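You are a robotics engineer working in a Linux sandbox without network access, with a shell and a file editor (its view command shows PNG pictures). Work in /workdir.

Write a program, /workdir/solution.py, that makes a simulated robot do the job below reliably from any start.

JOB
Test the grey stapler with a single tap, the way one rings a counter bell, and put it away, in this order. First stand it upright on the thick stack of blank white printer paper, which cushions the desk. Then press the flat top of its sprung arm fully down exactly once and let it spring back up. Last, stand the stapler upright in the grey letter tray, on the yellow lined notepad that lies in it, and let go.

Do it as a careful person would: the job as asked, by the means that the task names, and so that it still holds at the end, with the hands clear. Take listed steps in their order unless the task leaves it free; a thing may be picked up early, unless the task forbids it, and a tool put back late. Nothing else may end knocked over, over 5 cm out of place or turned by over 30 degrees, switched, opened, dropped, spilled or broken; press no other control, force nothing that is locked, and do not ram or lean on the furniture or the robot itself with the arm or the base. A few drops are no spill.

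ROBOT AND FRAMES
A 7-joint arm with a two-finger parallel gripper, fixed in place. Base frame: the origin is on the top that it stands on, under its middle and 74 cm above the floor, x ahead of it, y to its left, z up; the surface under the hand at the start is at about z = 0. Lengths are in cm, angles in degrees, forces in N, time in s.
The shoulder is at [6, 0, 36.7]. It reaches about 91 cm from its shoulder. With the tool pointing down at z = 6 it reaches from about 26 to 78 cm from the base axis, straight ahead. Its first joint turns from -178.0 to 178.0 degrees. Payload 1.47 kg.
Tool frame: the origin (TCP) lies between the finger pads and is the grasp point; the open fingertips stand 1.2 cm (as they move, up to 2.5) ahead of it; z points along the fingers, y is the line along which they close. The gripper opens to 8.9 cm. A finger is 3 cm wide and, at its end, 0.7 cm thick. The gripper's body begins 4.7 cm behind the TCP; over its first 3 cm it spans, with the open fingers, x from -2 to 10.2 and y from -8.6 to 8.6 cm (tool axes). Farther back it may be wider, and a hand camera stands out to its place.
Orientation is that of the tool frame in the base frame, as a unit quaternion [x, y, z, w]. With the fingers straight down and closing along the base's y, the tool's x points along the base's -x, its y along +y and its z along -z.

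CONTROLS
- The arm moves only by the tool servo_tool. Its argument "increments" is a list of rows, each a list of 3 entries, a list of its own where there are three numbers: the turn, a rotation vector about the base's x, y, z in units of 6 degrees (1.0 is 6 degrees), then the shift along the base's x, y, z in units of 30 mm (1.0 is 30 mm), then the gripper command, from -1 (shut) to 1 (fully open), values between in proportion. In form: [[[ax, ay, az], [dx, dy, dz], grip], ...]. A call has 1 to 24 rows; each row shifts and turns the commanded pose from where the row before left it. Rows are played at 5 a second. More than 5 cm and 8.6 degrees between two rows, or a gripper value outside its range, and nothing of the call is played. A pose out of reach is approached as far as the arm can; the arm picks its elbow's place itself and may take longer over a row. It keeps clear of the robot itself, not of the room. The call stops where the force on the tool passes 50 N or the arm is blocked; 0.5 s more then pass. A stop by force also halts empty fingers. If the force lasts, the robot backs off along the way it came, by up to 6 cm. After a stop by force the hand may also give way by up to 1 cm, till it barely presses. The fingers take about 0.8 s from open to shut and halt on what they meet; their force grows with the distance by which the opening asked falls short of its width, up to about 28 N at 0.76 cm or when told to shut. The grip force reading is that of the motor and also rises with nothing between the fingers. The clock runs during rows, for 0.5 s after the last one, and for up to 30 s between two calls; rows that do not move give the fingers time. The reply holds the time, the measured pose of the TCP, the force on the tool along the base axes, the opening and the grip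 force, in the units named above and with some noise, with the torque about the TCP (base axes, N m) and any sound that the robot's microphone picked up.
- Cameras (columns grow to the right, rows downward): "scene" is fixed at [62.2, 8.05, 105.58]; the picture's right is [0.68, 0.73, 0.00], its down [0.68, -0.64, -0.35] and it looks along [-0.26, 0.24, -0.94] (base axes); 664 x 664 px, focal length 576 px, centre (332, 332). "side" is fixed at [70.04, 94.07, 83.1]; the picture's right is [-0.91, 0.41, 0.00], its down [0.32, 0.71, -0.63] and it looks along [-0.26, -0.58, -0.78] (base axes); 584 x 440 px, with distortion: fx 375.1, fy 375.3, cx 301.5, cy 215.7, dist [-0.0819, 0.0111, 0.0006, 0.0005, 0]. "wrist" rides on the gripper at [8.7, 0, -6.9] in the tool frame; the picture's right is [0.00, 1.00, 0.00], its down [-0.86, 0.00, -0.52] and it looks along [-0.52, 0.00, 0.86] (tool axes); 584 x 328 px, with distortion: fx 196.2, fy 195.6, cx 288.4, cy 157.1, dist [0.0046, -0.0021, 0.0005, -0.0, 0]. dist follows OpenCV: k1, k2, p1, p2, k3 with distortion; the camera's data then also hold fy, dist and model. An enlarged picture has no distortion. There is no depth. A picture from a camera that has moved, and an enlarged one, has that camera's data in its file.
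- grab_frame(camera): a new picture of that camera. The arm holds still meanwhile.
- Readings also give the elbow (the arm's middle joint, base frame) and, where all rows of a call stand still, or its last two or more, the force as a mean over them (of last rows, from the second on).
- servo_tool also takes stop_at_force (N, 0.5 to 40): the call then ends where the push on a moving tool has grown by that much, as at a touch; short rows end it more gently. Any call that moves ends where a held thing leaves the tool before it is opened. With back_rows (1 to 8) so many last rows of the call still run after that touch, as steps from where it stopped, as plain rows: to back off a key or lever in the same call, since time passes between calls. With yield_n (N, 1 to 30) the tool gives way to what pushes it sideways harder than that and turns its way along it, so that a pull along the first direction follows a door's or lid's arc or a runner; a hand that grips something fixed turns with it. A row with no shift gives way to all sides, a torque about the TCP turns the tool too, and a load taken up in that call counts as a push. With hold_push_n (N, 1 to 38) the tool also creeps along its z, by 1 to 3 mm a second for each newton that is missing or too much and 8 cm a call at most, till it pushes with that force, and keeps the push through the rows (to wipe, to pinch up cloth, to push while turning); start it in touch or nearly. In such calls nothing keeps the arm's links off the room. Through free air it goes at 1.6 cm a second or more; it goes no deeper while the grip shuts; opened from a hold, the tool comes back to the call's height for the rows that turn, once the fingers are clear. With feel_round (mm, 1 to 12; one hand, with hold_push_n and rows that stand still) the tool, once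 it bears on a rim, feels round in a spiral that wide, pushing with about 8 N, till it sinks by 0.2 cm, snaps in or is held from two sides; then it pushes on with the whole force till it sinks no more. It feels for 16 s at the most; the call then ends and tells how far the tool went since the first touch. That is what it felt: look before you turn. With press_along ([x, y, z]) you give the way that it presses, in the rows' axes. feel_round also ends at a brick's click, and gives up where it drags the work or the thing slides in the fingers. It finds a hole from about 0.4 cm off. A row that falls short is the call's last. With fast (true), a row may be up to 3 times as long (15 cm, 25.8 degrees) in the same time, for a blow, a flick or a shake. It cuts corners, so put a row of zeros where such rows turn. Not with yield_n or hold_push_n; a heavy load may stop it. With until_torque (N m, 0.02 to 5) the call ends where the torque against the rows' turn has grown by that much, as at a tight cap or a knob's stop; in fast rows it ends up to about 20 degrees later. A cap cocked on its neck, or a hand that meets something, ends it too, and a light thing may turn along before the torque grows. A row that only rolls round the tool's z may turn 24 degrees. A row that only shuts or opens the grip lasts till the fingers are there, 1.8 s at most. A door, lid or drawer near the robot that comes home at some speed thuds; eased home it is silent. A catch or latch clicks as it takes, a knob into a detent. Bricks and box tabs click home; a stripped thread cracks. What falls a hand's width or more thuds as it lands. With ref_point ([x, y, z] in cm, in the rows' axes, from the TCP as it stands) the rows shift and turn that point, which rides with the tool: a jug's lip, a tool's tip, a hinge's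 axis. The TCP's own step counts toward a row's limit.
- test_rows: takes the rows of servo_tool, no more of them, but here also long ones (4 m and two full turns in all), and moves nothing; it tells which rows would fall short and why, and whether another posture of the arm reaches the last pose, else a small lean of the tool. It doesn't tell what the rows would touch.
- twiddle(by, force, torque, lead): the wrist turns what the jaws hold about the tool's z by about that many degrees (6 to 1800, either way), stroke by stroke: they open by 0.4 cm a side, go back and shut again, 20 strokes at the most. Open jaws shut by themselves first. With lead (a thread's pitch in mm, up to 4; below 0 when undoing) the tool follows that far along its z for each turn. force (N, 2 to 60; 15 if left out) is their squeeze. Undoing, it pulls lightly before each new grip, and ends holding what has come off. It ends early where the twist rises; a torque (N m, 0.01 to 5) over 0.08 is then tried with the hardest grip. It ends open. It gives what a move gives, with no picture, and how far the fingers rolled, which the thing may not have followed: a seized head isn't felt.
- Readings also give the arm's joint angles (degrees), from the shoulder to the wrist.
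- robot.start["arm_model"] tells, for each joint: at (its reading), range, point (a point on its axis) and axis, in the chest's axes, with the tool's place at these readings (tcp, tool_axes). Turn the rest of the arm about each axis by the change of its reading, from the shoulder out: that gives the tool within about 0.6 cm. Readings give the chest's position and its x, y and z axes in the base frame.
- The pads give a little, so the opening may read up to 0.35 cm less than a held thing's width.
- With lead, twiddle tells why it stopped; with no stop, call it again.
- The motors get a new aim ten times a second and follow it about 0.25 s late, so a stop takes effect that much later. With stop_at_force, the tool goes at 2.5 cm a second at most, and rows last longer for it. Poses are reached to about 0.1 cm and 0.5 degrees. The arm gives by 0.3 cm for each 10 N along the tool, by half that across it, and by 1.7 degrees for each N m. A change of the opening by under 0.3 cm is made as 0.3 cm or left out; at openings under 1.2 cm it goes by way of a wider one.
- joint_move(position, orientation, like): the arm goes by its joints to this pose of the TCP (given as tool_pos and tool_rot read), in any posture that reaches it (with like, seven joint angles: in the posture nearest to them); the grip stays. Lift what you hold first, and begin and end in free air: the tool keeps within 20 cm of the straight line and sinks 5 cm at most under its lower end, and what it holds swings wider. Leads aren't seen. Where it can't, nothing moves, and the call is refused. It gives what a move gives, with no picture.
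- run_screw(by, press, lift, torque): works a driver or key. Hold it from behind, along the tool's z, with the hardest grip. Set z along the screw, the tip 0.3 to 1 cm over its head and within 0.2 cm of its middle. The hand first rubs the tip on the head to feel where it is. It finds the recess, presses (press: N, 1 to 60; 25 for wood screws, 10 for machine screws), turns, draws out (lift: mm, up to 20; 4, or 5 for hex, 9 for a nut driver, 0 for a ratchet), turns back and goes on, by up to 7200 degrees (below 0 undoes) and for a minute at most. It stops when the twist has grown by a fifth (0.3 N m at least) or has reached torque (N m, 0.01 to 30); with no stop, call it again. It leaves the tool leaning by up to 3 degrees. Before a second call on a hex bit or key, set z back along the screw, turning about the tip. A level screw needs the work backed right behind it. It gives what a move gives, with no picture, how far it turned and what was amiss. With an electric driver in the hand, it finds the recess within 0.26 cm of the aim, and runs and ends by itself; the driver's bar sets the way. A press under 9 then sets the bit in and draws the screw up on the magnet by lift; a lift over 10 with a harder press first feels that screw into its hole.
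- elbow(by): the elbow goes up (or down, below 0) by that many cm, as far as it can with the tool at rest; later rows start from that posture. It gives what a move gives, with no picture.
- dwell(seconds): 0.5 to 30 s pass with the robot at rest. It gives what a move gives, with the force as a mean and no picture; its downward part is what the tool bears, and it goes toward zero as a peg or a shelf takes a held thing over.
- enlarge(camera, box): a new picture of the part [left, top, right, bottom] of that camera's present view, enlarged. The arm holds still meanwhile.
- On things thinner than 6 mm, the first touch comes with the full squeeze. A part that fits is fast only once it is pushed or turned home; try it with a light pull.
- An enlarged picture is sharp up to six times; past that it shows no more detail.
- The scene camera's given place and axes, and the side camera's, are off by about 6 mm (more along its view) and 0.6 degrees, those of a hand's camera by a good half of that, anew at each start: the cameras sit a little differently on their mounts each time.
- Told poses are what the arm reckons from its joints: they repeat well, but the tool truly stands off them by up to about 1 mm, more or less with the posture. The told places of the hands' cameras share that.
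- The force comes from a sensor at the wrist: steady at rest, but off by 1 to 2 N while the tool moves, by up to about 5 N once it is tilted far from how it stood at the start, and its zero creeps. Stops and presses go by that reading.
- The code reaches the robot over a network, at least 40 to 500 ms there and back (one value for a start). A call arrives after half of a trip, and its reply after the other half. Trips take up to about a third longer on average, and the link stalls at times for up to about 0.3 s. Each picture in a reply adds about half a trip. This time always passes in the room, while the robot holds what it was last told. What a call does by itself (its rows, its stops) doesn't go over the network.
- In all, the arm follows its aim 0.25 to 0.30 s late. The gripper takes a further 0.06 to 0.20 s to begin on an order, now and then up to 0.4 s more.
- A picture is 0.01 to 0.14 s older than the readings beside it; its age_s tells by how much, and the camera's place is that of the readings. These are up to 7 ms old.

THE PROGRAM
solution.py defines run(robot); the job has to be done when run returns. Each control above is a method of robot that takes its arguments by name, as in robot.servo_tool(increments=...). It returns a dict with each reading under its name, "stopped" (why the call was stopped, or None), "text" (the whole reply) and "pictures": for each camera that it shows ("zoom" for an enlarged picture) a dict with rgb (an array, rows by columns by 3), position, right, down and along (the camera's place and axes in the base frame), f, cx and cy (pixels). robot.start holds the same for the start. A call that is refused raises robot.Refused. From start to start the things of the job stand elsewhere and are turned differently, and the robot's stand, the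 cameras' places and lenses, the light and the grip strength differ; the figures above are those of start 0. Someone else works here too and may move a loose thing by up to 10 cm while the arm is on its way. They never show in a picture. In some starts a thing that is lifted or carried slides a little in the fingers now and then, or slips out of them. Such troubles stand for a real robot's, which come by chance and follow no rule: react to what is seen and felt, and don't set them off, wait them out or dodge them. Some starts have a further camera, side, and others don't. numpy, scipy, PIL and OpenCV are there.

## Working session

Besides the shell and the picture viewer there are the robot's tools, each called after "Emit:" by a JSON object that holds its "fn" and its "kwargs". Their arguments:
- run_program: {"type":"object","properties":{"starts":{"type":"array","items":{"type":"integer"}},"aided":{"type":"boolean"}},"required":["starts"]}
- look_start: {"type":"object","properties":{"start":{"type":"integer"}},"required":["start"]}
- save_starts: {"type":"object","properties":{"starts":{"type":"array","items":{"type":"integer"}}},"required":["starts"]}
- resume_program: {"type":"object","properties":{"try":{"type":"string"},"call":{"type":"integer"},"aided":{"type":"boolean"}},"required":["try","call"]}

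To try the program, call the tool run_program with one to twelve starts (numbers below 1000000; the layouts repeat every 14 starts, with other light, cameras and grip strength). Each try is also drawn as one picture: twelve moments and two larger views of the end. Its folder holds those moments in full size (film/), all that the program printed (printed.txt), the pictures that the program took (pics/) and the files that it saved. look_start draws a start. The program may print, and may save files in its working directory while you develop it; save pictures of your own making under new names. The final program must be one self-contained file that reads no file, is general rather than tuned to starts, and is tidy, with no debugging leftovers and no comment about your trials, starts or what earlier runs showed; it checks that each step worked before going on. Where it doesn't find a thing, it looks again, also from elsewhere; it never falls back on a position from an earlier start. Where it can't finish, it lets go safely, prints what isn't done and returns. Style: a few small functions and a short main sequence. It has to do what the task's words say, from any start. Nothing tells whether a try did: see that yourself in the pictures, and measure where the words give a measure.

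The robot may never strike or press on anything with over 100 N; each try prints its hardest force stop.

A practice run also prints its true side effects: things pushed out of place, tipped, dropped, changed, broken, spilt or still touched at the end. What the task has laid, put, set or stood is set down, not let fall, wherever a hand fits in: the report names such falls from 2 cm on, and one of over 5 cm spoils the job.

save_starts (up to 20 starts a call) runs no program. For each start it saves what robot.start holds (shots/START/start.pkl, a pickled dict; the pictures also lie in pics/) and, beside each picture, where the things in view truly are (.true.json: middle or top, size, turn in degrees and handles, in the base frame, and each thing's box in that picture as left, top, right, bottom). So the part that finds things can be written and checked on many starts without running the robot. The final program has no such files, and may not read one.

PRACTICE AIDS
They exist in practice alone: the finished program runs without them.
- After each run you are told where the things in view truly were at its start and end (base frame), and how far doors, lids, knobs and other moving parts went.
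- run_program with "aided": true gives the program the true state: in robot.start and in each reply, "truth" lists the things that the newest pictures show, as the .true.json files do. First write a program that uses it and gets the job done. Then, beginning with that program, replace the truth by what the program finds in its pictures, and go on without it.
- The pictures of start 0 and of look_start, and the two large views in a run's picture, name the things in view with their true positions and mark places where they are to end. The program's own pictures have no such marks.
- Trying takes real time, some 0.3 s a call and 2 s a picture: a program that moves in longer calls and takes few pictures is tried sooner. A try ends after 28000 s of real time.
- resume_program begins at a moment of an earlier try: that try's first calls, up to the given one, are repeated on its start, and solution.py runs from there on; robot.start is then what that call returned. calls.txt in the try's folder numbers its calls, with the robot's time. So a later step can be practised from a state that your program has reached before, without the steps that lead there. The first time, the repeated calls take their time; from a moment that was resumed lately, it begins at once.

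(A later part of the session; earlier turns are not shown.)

```bash
cd /workdir; cat solution.py
```

```text
"""Stands the stapler on the paper stack, taps it once, and stands it on the notepad in the letter tray.

Things are found by fitting their outlines to the edges in the pictures. Lengths are in cm, angles in degrees.
"""
from collections import namedtuple
from contextlib import suppress
from itertools import product

import cv2
import numpy as np
from scipy.spatial.transform import Rotation

UP = np.array([0.0, 0.0, 1.0])
SHOULDER = np.array([6.0, 0.0, 36.7])

# Sheets: length, width and the height of their top (cm).
Sheet = namedtuple("Sheet", "length width top")
PAPER = Sheet(21.1, 14.9, 1.2)
PAD = Sheet(27.5, 21.0, 1.2)
TRAY = Sheet(36.0, 26.5, 6.6)  # around the pad, wherever in it that lies
STAPLER = "stapler"
NAMES = {STAPLER: "stapler", PAPER: "paper stack", PAD: "notepad"}

# How the stapler may rest, by its roll: the height of its foot's middle, and the middle of what shows on top.
RESTS = {0: (0.0, [0, 0, 4.7]), 90: (1.9, [0, 1.1, 0.5]), -90: (1.9, [0, -1.1, 0.5]), 180: (5.5, [0, 0, 0])}

# A thing as seen: the middle of its footprint (of its top, for a sheet), its axes, how well it fits.
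Pose = namedtuple("Pose", "pos rot score")
PLAIN, SURE, LIKELY = 0.6, 0.45, 0.3  # grades of that score

CELL = 0.4  # of the ground maps in which things are searched


# ---------- Geometry and shapes ----------

def wrap(angle, period=360.0):
    return (angle + period / 2) % period - period / 2


def level(angle):
    return np.array([np.cos(np.radians(angle)), np.sin(np.radians(angle)), 0.0])


def angle_of(vector):
    return np.degrees(np.arctan2(vector[1], vector[0]))


def turned(yaw, pitch=0.0, roll=0.0):
    return Rotation.from_euler("ZYX", [yaw, pitch, roll], degrees=True).as_matrix()


def level_grid(xs, ys):
    return np.stack(np.meshgrid(xs, ys, [0.0]), axis=-1)[:, :, 0]


def best_first(poses):
    return sorted(poses, key=lambda pose: -pose.score)


def upright(pose):
    return pose.rot[2, 2] > 0.97


def upside_down(pose):
    return pose.rot[2, 2] < -0.7


def rounded_ring(half_length, half_width, radius, bulge=0.0):
    """Points on a rectangle with round corners and bulging sides."""
    a = np.radians(np.linspace(0, 90, 5))
    corner = np.c_[half_length + radius * (np.cos(a) - 1), half_width + radius * (np.sin(a) - 1)]
    quarter = np.vstack([corner, [[0.45 * half_length, half_width + 0.8 * bulge], [0, half_width + bulge]]])
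    return np.vstack([quarter * signs for signs in product((1, -1), repeat=2)])


def stapler_shape():
    """Corner points of the grey cover and of the black foot; x points to the nose, z up."""
    foot, cover = [], []
    for inset, z in ((0.1, 0.0), (0.0, 0.3), (0.0, 0.7), (0.2, 1.0)):
        ring = rounded_ring(7.5 - inset, 1.9 - inset, 1.2 - inset)
        foot.append(np.c_[ring, np.full(len(ring), z)])
    for inset, share in ((0.0, 0.0), (0.0, 0.76), (0.3, 0.93), (0.87, 1.0)):
        ring = rounded_ring(7.11 - inset, 1.63 - inset, 1.07 - inset, 0.08)
        cover.append(np.c_[ring, share * (1.88 - 0.88 * (ring[:, 0] / 7.11) ** 2)])
    return np.vstack(cover) @ turned(0, -7.2).T + [-0.13, 0, 3.73], np.vstack(foot)


COVER, FOOT = stapler_shape()


def hand_shape(gap):
    """Corner points (tool frame) of the convex parts of the hand that its own camera sees."""
    face = gap / 2
    root = np.sqrt(5.5 ** 2 - (face - 0.9) ** 2) - 9.1
    parts = [[(x, y, z) for x in (2.2, -2) for y in (-5.5, 5.5) for z in (-4.3, -6.5)]]
    for side in (1, -1):
        finger = [(face + y, root + z) for y, z in ((0, 6.1), (0.7, 6.1), (2.2, 1.8), (0, 1.0))]
        link = [(face + y, root + z) for y, z in ((2.2, 2.2), (4.0, 0), (3.5, -2.5), (0, -2.5), (0, 2.2))]
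        parts += [[(x, side * y, z) for x in (1.6, -1.6) for y, z in ring] for ring in (finger, link)]
    return [np.array(part) for part in parts]


# ---------- Fitting outlines ----------

class View:
    """A picture with its camera."""

    def __init__(self, picture):
        self.camera = picture
        self.eye = np.asarray(picture["position"], float)
        self.axes = np.array([picture[k] for k in ("right", "down", "along")], float)
        log = np.log(cv2.GaussianBlur(picture["rgb"].astype(np.float32), (0, 0), 0.7) + 12)
        self.light = log[..., :2].mean(axis=2)
        self.yellow = log[..., :2].min(axis=2) - log[..., 2]
        self.clear = np.ones(self.light.shape, np.float32)

    def project(self, points):
        p = (points - self.eye) @ self.axes.T
        xy = p[..., :2] / np.maximum(p[..., 2:], 0.5)
        k1, k2 = self.camera.get("dist", (0, 0))[:2]
        r2 = np.minimum((xy ** 2).sum(axis=-1, keepdims=True), 3.0)
        focal = [self.camera["f"], self.camera.get("fy", self.camera["f"])]
        return xy * (1 + k1 * r2 + k2 * r2 ** 2) * focal + [self.camera["cx"] - 0.5, self.camera["cy"] - 0.5]

    def hide(self, parts, margin=7):
        """Marks what these convex parts cover as unseen."""
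        for part in parts:
            hull = cv2.convexHull(np.round(self.project(part)).astype(np.int32))
            cv2.fillConvexPoly(self.clear, hull, 0)
            cv2.polylines(self.clear, [hull], True, 0, 2 * margin)

    def sample(self, image, pixels):
        pixels = np.atleast_2d(pixels).astype(np.float32)
        grid = pixels if pixels.ndim == 3 else pixels[None]
        border = cv2.BORDER_CONSTANT if image is self.clear else cv2.BORDER_REPLICATE
        return cv2.remap(image, grid, None, cv2.INTER_LINEAR, borderMode=border).reshape(pixels.shape[:-1])


def outline(view, points, count):
    """Evenly spaced points on the outline of a convex part, and its outward normals in the picture."""
    pixels = view.project(points).astype(np.float32)
    ring = cv2.convexHull(pixels, returnPoints=False)[:, 0]
    ring = np.append(ring, ring[0])
    sides = np.diff(pixels[ring], axis=0)
    way = np.append(0, np.cumsum(np.linalg.norm(np.diff(points[ring], axis=0), axis=1)))
    at = (np.arange(count) + 0.5) / count * way[-1]
    side = sides[np.searchsorted(way, at) - 1]
    normals = side[:, ::-1] * [1, -1] / (np.linalg.norm(side, axis=1, keepdims=True) + 1e-9)
    return np.stack([np.interp(at, way, c) for c in points[ring].T], axis=1), normals, pixels[ring]


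def stapler_edges(view, pose):
    """The stapler's visible outline, each point with its polarity (1: darker inside, 0: either)."""
    parts = [outline(view, shape @ pose.rot.T + pose.pos, 72) + (polarity,)
             for shape, polarity in ((COVER, 0), (FOOT, 1))]
    near, far = parts if (view.eye - pose.pos) @ pose.rot[:, 2] > 2 else parts[::-1]
    shown = np.array([cv2.pointPolygonTest(near[2], p, True) < -1 for p in view.project(far[0]).tolist()])
    polarity = np.append(np.full(72, near[3]), np.full(shown.sum(), far[3]))
    return np.vstack([near[0], far[0][shown]]), np.vstack([near[1], far[1][shown]]), polarity


def fingertip_edges(view, tool):
    """The outline of the tips of the open fingers."""
    boxes = [np.array(list(product((1.5, -1.5), (side * 4.45, side * 5.15), (1.1, -3.9)))) for side in (1, -1)]
    parts = [outline(view, box @ tool.rot.T + tool.pos, 90) for box in boxes]
    points, normals = (np.vstack([part[k] for part in parts]) for k in (0, 1))
    tips = (points - tool.pos) @ tool.rot[:, 2] > -0.3
    return points[tips], normals[tips], np.ones(tips.sum())


def edge_strength(view, image, pixels, normals, polarity, width, contrast):
    """How clear an edge across each normal is at these pixels (0 to 1), and whether it is seen."""
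    across, along = (view.sample(image, pixels + step) - view.sample(image, pixels - step)
                     for step in (normals * width, normals[..., ::-1] * [width, -width]))
    rise = np.maximum(np.where(polarity == 0, np.abs(across), across * polarity) - np.abs(along), 0)
    return rise / (rise + contrast), view.sample(view.clear, pixels) > 0.99


def support(view, image, edges, pose, contrast, slack):
    """An outline's points, how well each lies on an edge, give or take slack (cm), and whether it is seen."""
    points, normals, polarity = edges(view, pose)
    offsets = np.outer(slack * view.camera["f"] / np.linalg.norm(points - view.eye, axis=1), np.linspace(-1, 1, 7))
    line = view.project(points)[:, None] + offsets[..., None] * normals[:, None]
    strength, seen = edge_strength(view, image, line, normals[:, None], polarity[:, None], 1.5, contrast)
    return points, strength.max(axis=1), seen.all(axis=1)


def agreement(pose, points, strength, seen):
    """From 0 to 1: high only where both ends and both sides of an outline have support."""
    local = (points - pose.pos) @ pose.rot
    end = np.abs(local[:, 0]) > np.abs(local[:, 0]).max() - 0.9
    quarters = [q & seen for s in (1, -1) for q in (end & (s * local[:, 0] > 0), ~end & (s * local[:, 1] > 0))]
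    means = [strength[q].mean() + 1e-3 if q.sum() > 2 else 0.35 for q in quarters]
    return float(np.prod(means) ** 0.25 * min(1.0, seen.mean() / 0.3))


def align(view, image, edges, pose, freedoms, contrast, slack, scales=(1, 0.45, 0.2, 0.08)):
    """Shifts and turns a pose till its outline lies on the picture's edges.

    A freedom is a twist: three shifts (cm) and three turns (degrees) in the base frame, as large as its range.
    """
    freedoms = np.array(freedoms, float)
    steps = np.array(list(product(np.linspace(-1, 1, 9 if len(freedoms) < 4 else 7), repeat=len(freedoms))))
    for scale in scales:
        points, normals, polarity = edges(view, pose)
        pixels = view.project(points)
        moved = [points + t[:3] + np.cross(np.radians(t[3:]), points - pose.pos) for t in freedoms * 0.01]
        gains = np.array([((view.project(m) - pixels) * normals).sum(axis=1) for m in moved]) * 100 * scale
        reach = int(min(np.abs(gains).sum(axis=0).max(), 150)) + 1
        offsets = np.arange(-reach, reach + 0.1, 0.5)
        line = pixels[:, None] + offsets[:, None] * normals[:, None]
        width = max(1.2, np.median(np.abs(gains).max(axis=0)) / 5)
        strength, seen = edge_strength(view, image, line, normals[:, None], polarity[:, None], width, contrast)
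        strength = np.where(seen, strength, 0.25)
        index = np.clip(np.round((steps @ gains + reach) * 2).astype(int), 0, len(offsets) - 1)
        total = strength[np.arange(len(points)), index].mean(axis=1) - 0.002 * (steps ** 2).sum(axis=1)
        twist = steps[total.argmax()] @ freedoms * scale
        pose = Pose(pose.pos + twist[:3], Rotation.from_rotvec(twist[3:], degrees=True).as_matrix() @ pose.rot, 0)
    return pose._replace(score=agreement(pose, *support(view, image, edges, pose, contrast, slack)))


def sliding(pose, shift, turn):
    """The freedoms of a thing that rests on a level top."""
    yaw = angle_of(pose.rot[:, 0])
    return [[*level(yaw) * shift, 0, 0, 0], [*level(yaw + 90) * shift, 0, 0, 0], [0, 0, 0, 0, 0, turn]]


# ---------- Finding things in a picture ----------

def window(image, length, width, along=0.0, across=0.0):
    """Mean of a ground map over a box (cm) that stands off each cell by along and across."""
    size = [2 * int(s / CELL / 2) + 1 for s in (length, width)]
    shift = np.float32([[1, 0, -along / CELL], [0, 1, -across / CELL]])
    return cv2.warpAffine(cv2.blur(image, size), shift, image.shape[::-1], borderMode=cv2.BORDER_REPLICATE)


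def scan(view, images, respond, centre, radius, turn_step, count):
    """The places and turns around centre, in its level plane, at which a filter responds best."""
    half = int((radius + 13) / CELL)
    grid = level_grid(*[np.arange(-half, half + 1) * CELL] * 2)
    pixels = view.project(grid + centre)
    maps = [view.sample(image, pixels) for image in images]
    inside = np.linalg.norm(grid, axis=-1) <= radius
    found = []
    for yaw in range(0, 180, turn_step):
        turn = cv2.getRotationMatrix2D((half, half), yaw, 1)
        response = respond(*[cv2.warpAffine(m, turn, m.shape, borderMode=cv2.BORDER_REPLICATE) for m in maps])
        rows, cols = np.nonzero(inside & (response >= cv2.dilate(response, np.ones((9, 15)))))
        top = np.argsort(-response[rows, cols])[:count]
        found += [Pose(centre + turned(yaw) @ grid[cell], turned(yaw), response[cell])
                  for cell in zip(rows[top], cols[top])]
    best = []
    for pose in best_first(found):
        if all(np.linalg.norm(pose.pos - b.pos) > 2.5 or abs(pose.rot[:, 0] @ b.rot[:, 0]) < 0.97 for b in best):
            best.append(pose)
            if len(best) == count:
                break
    return best


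def shade_of(light):
    """How much darker each cell is than the brightest around it."""
    return cv2.dilate(cv2.blur(light, (5, 5)), np.ones((25, 25))) - light


def black_bar(light, busy, clear):
    """Responds to a black bar of the foot's length that stands alone."""
    black = np.clip(shade_of(light) / 0.4 - 1.5, 0, 1) * clear
    around = [window(black, 2, 1, s * 9.5, 0) + window(black, 12, 1, 0, s * 3.5) for s in (1, -1)]
    return window(black, 15, 1) - sum(around) / 2


def grey_bar(light, busy, clear):
    """Responds to a smooth grey bar of the cover's size with sharp edges."""
    rise_x, rise_y = (np.abs(cv2.Sobel(light, -1, *d, ksize=1)) for d in ((1, 0), (0, 1)))
    sharp_x, sharp_y = (cv2.dilate(np.tanh(r / 0.15) * clear + 0.4 * (1 - clear), np.ones(k))
                        for r, k in ((rise_x - rise_y, (1, 3)), (rise_y - rise_x, (2, 1))))
    sides = [window(sharp_y, 12, CELL, 0, s * 1.8 + CELL / 2) for s in (1, -1)]
    ends = [window(sharp_x, CELL, 2, s * 7.1, 0) for s in (1, -1)]
    shade = shade_of(light)
    unlike = np.maximum(busy, (shade < 0.12) | (shade > 1.3)) * clear + 0.3 * (1 - clear)
    return np.minimum(*sides) + sum(sides) / 2 + sum(ends) / 2 - 3 * window(unlike, 12, 2)


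def looks_like_stapler(view, pose):
    """From 0 to 1: the cover is a smooth grey and the foot is black, as far as they lie on top."""
    ring = np.array([level(a) for a in range(0, 360, 10)]) * [10, 6, 0] @ turned(angle_of(pose.rot[:, 0])).T
    around = np.percentile(view.sample(view.light, view.project(ring + pose.pos)), 75)
    x = np.linspace(-5.5, 5.5, 23)
    lines = [view.project(np.array([np.c_[x, 0 * x + y, z] for y in (-0.5, 0, 0.5)]) @ pose.rot.T + pose.pos)
             for z in (5.0 + 0.11 * x - 0.012 * x ** 2, 0 * x + 0.5)]
    lines = [line[:, view.sample(view.clear, line).min(axis=0) > 0.99] for line in lines]
    if min(line.shape[1] for line in lines) < 6:
        return 0.0
    cover, foot = (around - view.sample(view.light, line) for line in lines)
    if upright(pose):
        smooth = np.interp(np.abs(np.diff(cover)).mean(), [0.05, 0.12], [1, 0])
        return smooth * np.interp(np.median(cover), [0, 0.12, 0.65, 0.85], [0, 1, 1, 0])
    black = np.interp(np.median(foot), [0.55, 0.8], [0, 1])
    plain = np.interp(np.median(view.sample(view.yellow, lines[0])), [0.3, 0.5], [1, 0])
    grey = np.interp(np.median(cover), [0, 0.12, 1.1, 1.3], [0, 1, 1, 0])
    return black * plain * (1.0 if upside_down(pose) else grey)


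def fit_stapler(view, pose, freedoms=None):
< truncated lines 306-545 >
...at the best one rests on."""
    fits = find_stapler(view, np.append(centre[:2], top_under(desk, centre)), radius, rolls)
    if fits and top_under(desk, fits[0].pos) != top_under(desk, centre):
        fits = find_stapler(view, np.append(fits[0].pos[:2], top_under(desk, fits[0].pos)), 4, rolls)
    return fits


def spot_thing(view, desk, thing, centre, radius, rolls=(0,)):
    """The best fit of a thing in one picture, or None."""
    if thing == STAPLER:
        fits = staplers_near(view, desk, centre, radius, rolls)
    else:
        view.hide(body(desk[STAPLER]) if STAPLER in desk else [], 9)
        fits = find_sheet(view, thing, centre, radius)
    return fits[0] if fits and fits[0].score > LIKELY else None


def guesses(hand, desk, thing, rolls):
    """Places where a thing may be: where it was, then what the cameras show with the arm in several places."""
    if thing in desk:
        yield desk.pop(thing)
    centre = hand.work_area()
    outward = level(bearing(centre))
    for swing in (None, 35, -35, 0):
        if swing is not None:
            hand.look_down_on(SHOULDER + 45 * outward @ turned(swing), 34)
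        fits = [spot_thing(hand.look(camera), desk, thing, centre, 55, rolls) for camera in hand.cameras()]
        yield from best_first(f for f in fits if f and 15 < distance(f.pos) < 100)


def look_closely(hand, thing, pose):
    """A sheet from above; the stapler from above and aside, where its nose differs from its hinge."""
    if thing != STAPLER:
        return hand.look_down_on(pose.pos)
    heading = axis_heading(pose)
    aside = [pose.pos + 15 * level(heading + side) for side in (90, -90)]
    return hand.look_down_on(min(aside, key=lambda p: abs(distance(p) - 50)), heading=heading)


def second_look(hand, desk, aside, centre, rolls):
    """For a stapler that does not plainly stand upright: the fit that holds both from aside and from above."""
    above, fits = hand.look_down_on(centre), []
    for view, other in ((aside, above), (above, aside)):
        for fit in staplers_near(view, desk, centre, 14, rolls)[:8]:
            again = fit_stapler(other, fit, sliding(fit, 0.6, 3))
            fits.append(fit._replace(score=np.sqrt(fit.score * again.score * looks_like_stapler(other, again))))
    return best_first(fits)[0] if fits else None


def locate(hand, desk, thing):
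    """Finds a thing and confirms it from close by. A stapler that has been handled may have toppled."""
    rolls = RESTS if thing in desk else (0,)
    for guess in guesses(hand, desk, thing, rolls):
        view = look_closely(hand, thing, guess)
        seen = spot_thing(view, desk, thing, guess.pos, 14, rolls)
        if seen and (distance(seen.pos, guess.pos) > 4 or abs(seen.rot[:, 0] @ guess.rot[:, 0]) < 0.9):
            view = look_closely(hand, thing, seen)
            seen = spot_thing(view, desk, thing, seen.pos, 5, rolls)
        if thing == STAPLER and not (seen and upright(seen) and seen.score > PLAIN):
            seen = second_look(hand, desk, view, (seen or guess).pos, rolls)
        if seen and seen.score > SURE:
            desk[thing] = seen
            return seen
    raise Unfinished(f"the {NAMES[thing]} was not found")


def still_there(hand, desk):
    """Looks at the stapler from where the hand is; tells whether it stands about where it was last seen."""
    view, before = hand.look(), desk[STAPLER]
    same = fit_stapler(view, before, sliding(before, 0.65, 4))
    other = spot_thing(view, desk, STAPLER, before.pos, 11)
    moved = other and other.score > same.score + 0.1 and distance(other.pos, same.pos) > 1.2
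    desk[STAPLER] = other if moved else same
    return not moved and same.score > LIKELY


# ---------- Handling the stapler ----------

def pad_plan(pad):
    """The least lean that reaches the pad, with a grip and a spot that lie as little short of the middles."""
    heading = bearing(pad.pos) + wrap(angle_of(pad.rot[:, 1]) - bearing(pad.pos), 180)
    for effort in np.linspace(0.3, 1, 15):
        lean, grip_short, short = 42 * effort, 1.5 * effort, 2.3 * max(2 * effort - 1, 0)
        spot = pad.pos - short * level(heading)
        wrist = wrist_at(spot - grip_short * level(heading) + GRIP_HEIGHT * UP, heading, lean)
        if np.linalg.norm(wrist - SHOULDER) < 63:
            break
    return lean, grip_short, spot, heading


def paper_plan(paper, pad):
    """The middle of the stack, with the stapler along it and turned a little toward the tray."""
    along = bearing(pad.pos) + wrap(angle_of(paper.rot[:, 0]) - bearing(pad.pos), 180)
    return 0.0, 0.0, paper.pos, along + np.clip(bearing(pad.pos) - along, -25, 25)


def plan(desk, sheet):
    """How to grip (lean, cm short of the stapler's middle) and where to set down (spot, heading)."""
    return pad_plan(desk[PAD]) if sheet is PAD else paper_plan(desk[PAPER], desk[PAD])


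def in_room(hand, held):
    return Pose(hand.pos + hand.rot @ held.pos, hand.rot @ held.rot, held.score)


def in_hand(hand, pose):
    return Pose((pose.pos - hand.pos) @ hand.rot, hand.rot.T @ pose.rot, pose.score)


def centred(held):
    """A pose in the tool's axes, once the fingers have squared the stapler up between them."""
    across = np.array([0, np.sign(held.rot[1, 1]), 0])
    nose = np.cross(across, held.rot[:, 2])
    nose /= np.linalg.norm(nose)
    return Pose(held.pos * [1, 0, 1], np.column_stack([nose, across, np.cross(nose, across)]), held.score)


def grasp_point(stapler, short):
    back = -short * level(axis_heading(stapler))
    return stapler.pos + back + (GRIP_HEIGHT + 0.13 * back @ stapler.rot[:, 0]) * UP


def grasp_in_reach(hand, stapler, lean, short):
    """The wanted lean and grip or, close to the robot's base, another lean and a grip farther out."""
    heading = axis_heading(stapler)
    lean = lean_in_reach(grasp_point(stapler, short), heading, lean)
    for other_short, other_lean in product((short, -1.5, -3.0, -4.5), (lean, 0, -14, 14, -26, 26)):
        grasp = grasp_point(stapler, other_short)
        if hand.reaches([grasp + 5.5 * UP, grasp], heading, other_lean):
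            return other_lean, other_short
    return lean, short


def roll_over(hand, desk):
    """Tips a toppled stapler a quarter turn toward its foot, by dragging the fingertips across its top."""
    stapler = desk[STAPLER]
    heading = axis_heading(stapler)
    way = level(heading + 90)
    if upside_down(stapler):
        middle = min((desk[s].pos for s in (PAPER, PAD) if s in desk), key=lambda p: distance(p, stapler.pos))
        way, top = np.sign(way @ (middle - stapler.pos)) * way, stapler.pos
    else:
        way, top = -np.sign(way @ stapler.rot[:, 2]) * way, stapler.pos + 1.9 * UP + 0.8 * stapler.rot[:, 2]
    lean = lean_in_reach(top, heading, 0)
    touch = top - FINGERTIP * tool_axes(heading, lean)[:, 2]
    hand.grip(SHUT)
    if (hand.move(touch + 4 * UP, heading, lean) and not hand.move(touch - 1.3 * UP, speed=1.0, stop_at_force=2)
            and hand.pos[2] > touch[2] - 0.45):
        hand.play([hand.row()] * 2 + [hand.row(0.21 * way)] * 22, hold_push_n=5, press_along=[0, 0, -1])
    hand.rise(CLEAR)


def pick_up(hand, desk, wanted_lean, wanted_short):
    """Grips the stapler by the sides of its cover; gives its pose in the tool's axes."""
    for _ in range(8):
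        stapler = locate(hand, desk, STAPLER)
        if not upright(stapler):
            roll_over(hand, desk)
            continue
        hand.grip(AROUND)
        lean, short = grasp_in_reach(hand, stapler, wanted_lean, wanted_short)
        if (hand.move(grasp_point(stapler, short) + 5.5 * UP, axis_heading(stapler), lean) and still_there(hand, desk)
                and hand.move(grasp_point(desk[STAPLER], short), speed=1.5, stop_at_force=2.5)
                and still_there(hand, desk)):
            hand.grip(SHUT)
            if 3.0 < hand.gap < 4.1:
                return check_hold(hand.look(fingers=False), hand, centred(in_hand(hand, desk[STAPLER])))
            hand.grip(AROUND)
    raise Unfinished("the stapler could not be gripped")


def check_hold(view, hand, held):
    """The stapler's pose in the fingers, where it may have slid or pivoted."""
    freedoms = np.array([[*level(hand.heading), 0, 0, 0], [*UP, 0, 0, 0], [0, 0, 0, *hand.rot[:, 1] * 7]])
    same = fit_held_stapler(view, in_room(hand, held), list(0.1 * freedoms))
    fits = []
    for pitch, sink in product((0, -10, 10, -20, 20), (0, 1.0, 2.2)):
        start = in_room(hand, Pose(turned(0, pitch) @ held.pos, turned(0, pitch) @ held.rot, 0))
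        fits.append(fit_held_stapler(view, start._replace(pos=start.pos - sink * UP), list(freedoms)))
    best = best_first(fits)[0]
    return in_hand(hand, best if best.score > same.score + 0.06 else same)


def near_tray_wall(desk, foot):
    return max(margin_on(TRAY, desk[PAD], p) for p in foot) > -1.5 and margin_on(PAD, desk[PAD], foot) < 0.5


def carry(hand, desk, held, pos, heading, lean):
    """One leg of the held stapler's way to above a place: low over the desk, higher from the tray's wall on."""
    way = np.linspace([*hand.pos[:2], hand.heading, hand.lean], [*pos[:2], heading, lean], 25)
    feet = [(FOOT @ held.rot.T + held.pos) @ tool_axes(*w[2:]).T + [*w[:2], 0] for w in way]
    wall = next((k for k, foot in enumerate(feet) if near_tray_wall(desk, foot[::3])), 25)
    height, end = (HIGH, 24) if wall < 6 else (LOW, wall - 1)
    if hand.pos[2] + feet[0][:, 2].min() < height - 0.6:
        end = 0
    hand.move(np.append(way[end, :2], height - feet[end][:, 2].min()), *way[end, 2:], speed=10)


def tool_over(held, spot, heading):
    """The tool's place, heading and lean that stand the held stapler on a spot, as level as the arm's reach allows."""
    lean = np.degrees(np.arctan2(held.rot[0, 2], -held.rot[2, 2]))
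    lean = lean_in_reach(spot - tool_axes(heading, lean) @ held.pos, heading, lean)
    foot = (FOOT @ held.rot.T + held.pos) @ tool_axes(heading, lean).T
    return spot - [*foot.mean(axis=0)[:2], foot[:, 2].min()], heading, lean


def lower(hand, pos):
    """Goes down gently till the held stapler rests on something; tells whether that was where it should be."""
    for _ in range(8):
        before = hand.pos[2]
        if hand.move(pos - 0.8 * UP, speed=1.0, stop_at_force=2) or not hand.holds():
            return False
        if hand.pos[2] < pos[2] + 0.5 or hand.pos[2] > before - 0.2:
            break
    return hand.pos[2] < pos[2] + 1.3


def sheet_moved(view, desk, sheet):
    """Looks past the held stapler; takes the sheet's new place if it is clearly elsewhere."""
    seen = spot_thing(view, desk, sheet, desk[sheet].pos, 12)
    same = fit_sheet(view, sheet, desk[sheet])
    if seen and seen.score > max(SURE, same.score) + 0.1 and abs(seen.rot[:, 0] @ same.rot[:, 0]) > 0.8:
        desk[sheet] = seen
    return desk[sheet] is seen


def put_back(hand, desk, held, place):
    """Takes a stapler that is no longer held safely back to the place it was lifted from."""
    for _ in range(3):
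        if hand.holds() and distance(in_room(hand, held).pos, place.pos) > 3:
            carry(hand, desk, held, *tool_over(held, place.pos, axis_heading(place)))


def deliver(hand, desk, sheet, gripped):
    """Carries the stapler to a sheet and lets go; tells whether it was set down there.

    If it slides on the way, or sits in the fingers in an unknown way, it is put down for a new grip.
    """
    held, origin = gripped, in_room(hand, gripped)
    for _ in range(9):
        carry(hand, desk, held, *tool_over(held, *plan(desk, sheet)[2:]))
        if not hand.holds():
            break
        view = hand.look(fingers=False)
        held = check_hold(view, hand, held)
        desk[STAPLER] = in_room(hand, held)
        if held.score < SURE:
            break
        pos, _, lean = tool_over(held, *plan(desk, sheet)[2:])
        if distance(pos, hand.pos) > 5 and np.linalg.norm(held.pos - gripped.pos) > 1.3:
            put_back(hand, desk, held, origin)
            break
        view.hide([part @ hand.rot.T + hand.pos for part in hand_shape(hand.gap)])
        if distance(pos, hand.pos) > 1.0 or abs(lean - hand.lean) > 3 or sheet_moved(view, desk, sheet):
            continue
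        if lower(hand, pos):
            hand.grip(AROUND)
            return upright(desk[STAPLER])
    desk[STAPLER] = in_room(hand, held)
    let_go(hand)
    return False


def let_go(hand):
    """Lowers what is held till it rests and frees it. Empty fingers rise first, since they may stand on it."""
    if hand.holds():
        lower(hand, np.append(hand.pos[:2], GRIP_HEIGHT))
    if hand.gap > 1.0:
        hand.grip(AROUND)
    hand.rise(CLEAR)


# ---------- The job ----------

def stands_on(hand, desk, sheet):
    """Looks whether the stapler stands upright with its whole foot on a sheet."""
    stapler = locate(hand, desk, STAPLER)
    place = locate(hand, desk, sheet)
    return upright(stapler) and margin_on(sheet, place, FOOT @ stapler.rot.T + stapler.pos) > -0.3


def stand_on(hand, desk, sheet):
    """Stands the stapler on a sheet, and tries again till a look confirms it."""
    locate(hand, desk, sheet)
    for _ in range(5):
        set_down = deliver(hand, desk, sheet, pick_up(hand, desk, *plan(desk, sheet)[:2]))
        if stands_on(hand, desk, sheet) and set_down:
            return
    raise Unfinished(f"the stapler could not be stood on the {NAMES[sheet]}")


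def press(hand, desk):
    """Presses the arm down and lifts the fingers in one stroke; tells whether its stop was heard or felt."""
    heading = axis_heading(desk[STAPLER])
    for opening in (AROUND, SHUT):
        stapler = desk[STAPLER]
        over = stapler.pos + stapler.rot @ TAP_SPOT + (FINGERTIP + 1.0) * UP
        hand.grip(opening)
        if not (hand.move(over, heading, 0) and still_there(hand, desk)):
            return False
    stroke = 0.3 * stapler.rot[:, 0] - UP
    hand.play([hand.row(0.5 * stroke)] * 8 + [hand.row(-1.5 * stroke)] * 3, stop_at_force=10, back_rows=3)
    depth = over[2] + 3 * 1.5 - hand.pos[2]
    return "thud" in str(hand.reply.get("heard")) or 1.9 < depth < 3.2


def tap(hand, desk):
    """Taps the stapler on the paper; if it has been moved before the stroke, it is found or stood there again."""
    for _ in range(4):
        if press(hand, desk):
            return
        if not stands_on(hand, desk, PAPER):
            stand_on(hand, desk, PAPER)
    raise Unfinished("the stapler's arm could not be pressed down")


def run(robot):
    hand, desk = Hand(robot), {}
    to_do = ["standing the stapler on the paper stack", "tapping it", "standing it on the notepad"]
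    try:
        hand.prepare()
        locate(hand, desk, PAD)
        stand_on(hand, desk, PAPER)
        to_do.pop(0)
        tap(hand, desk)
        to_do.pop(0)
        stand_on(hand, desk, PAD)
    except (Unfinished, robot.Refused) as reason:
        let_go(hand)
        print(f"Stopped: {reason}. Not done: {', '.join(to_do)}.")
```

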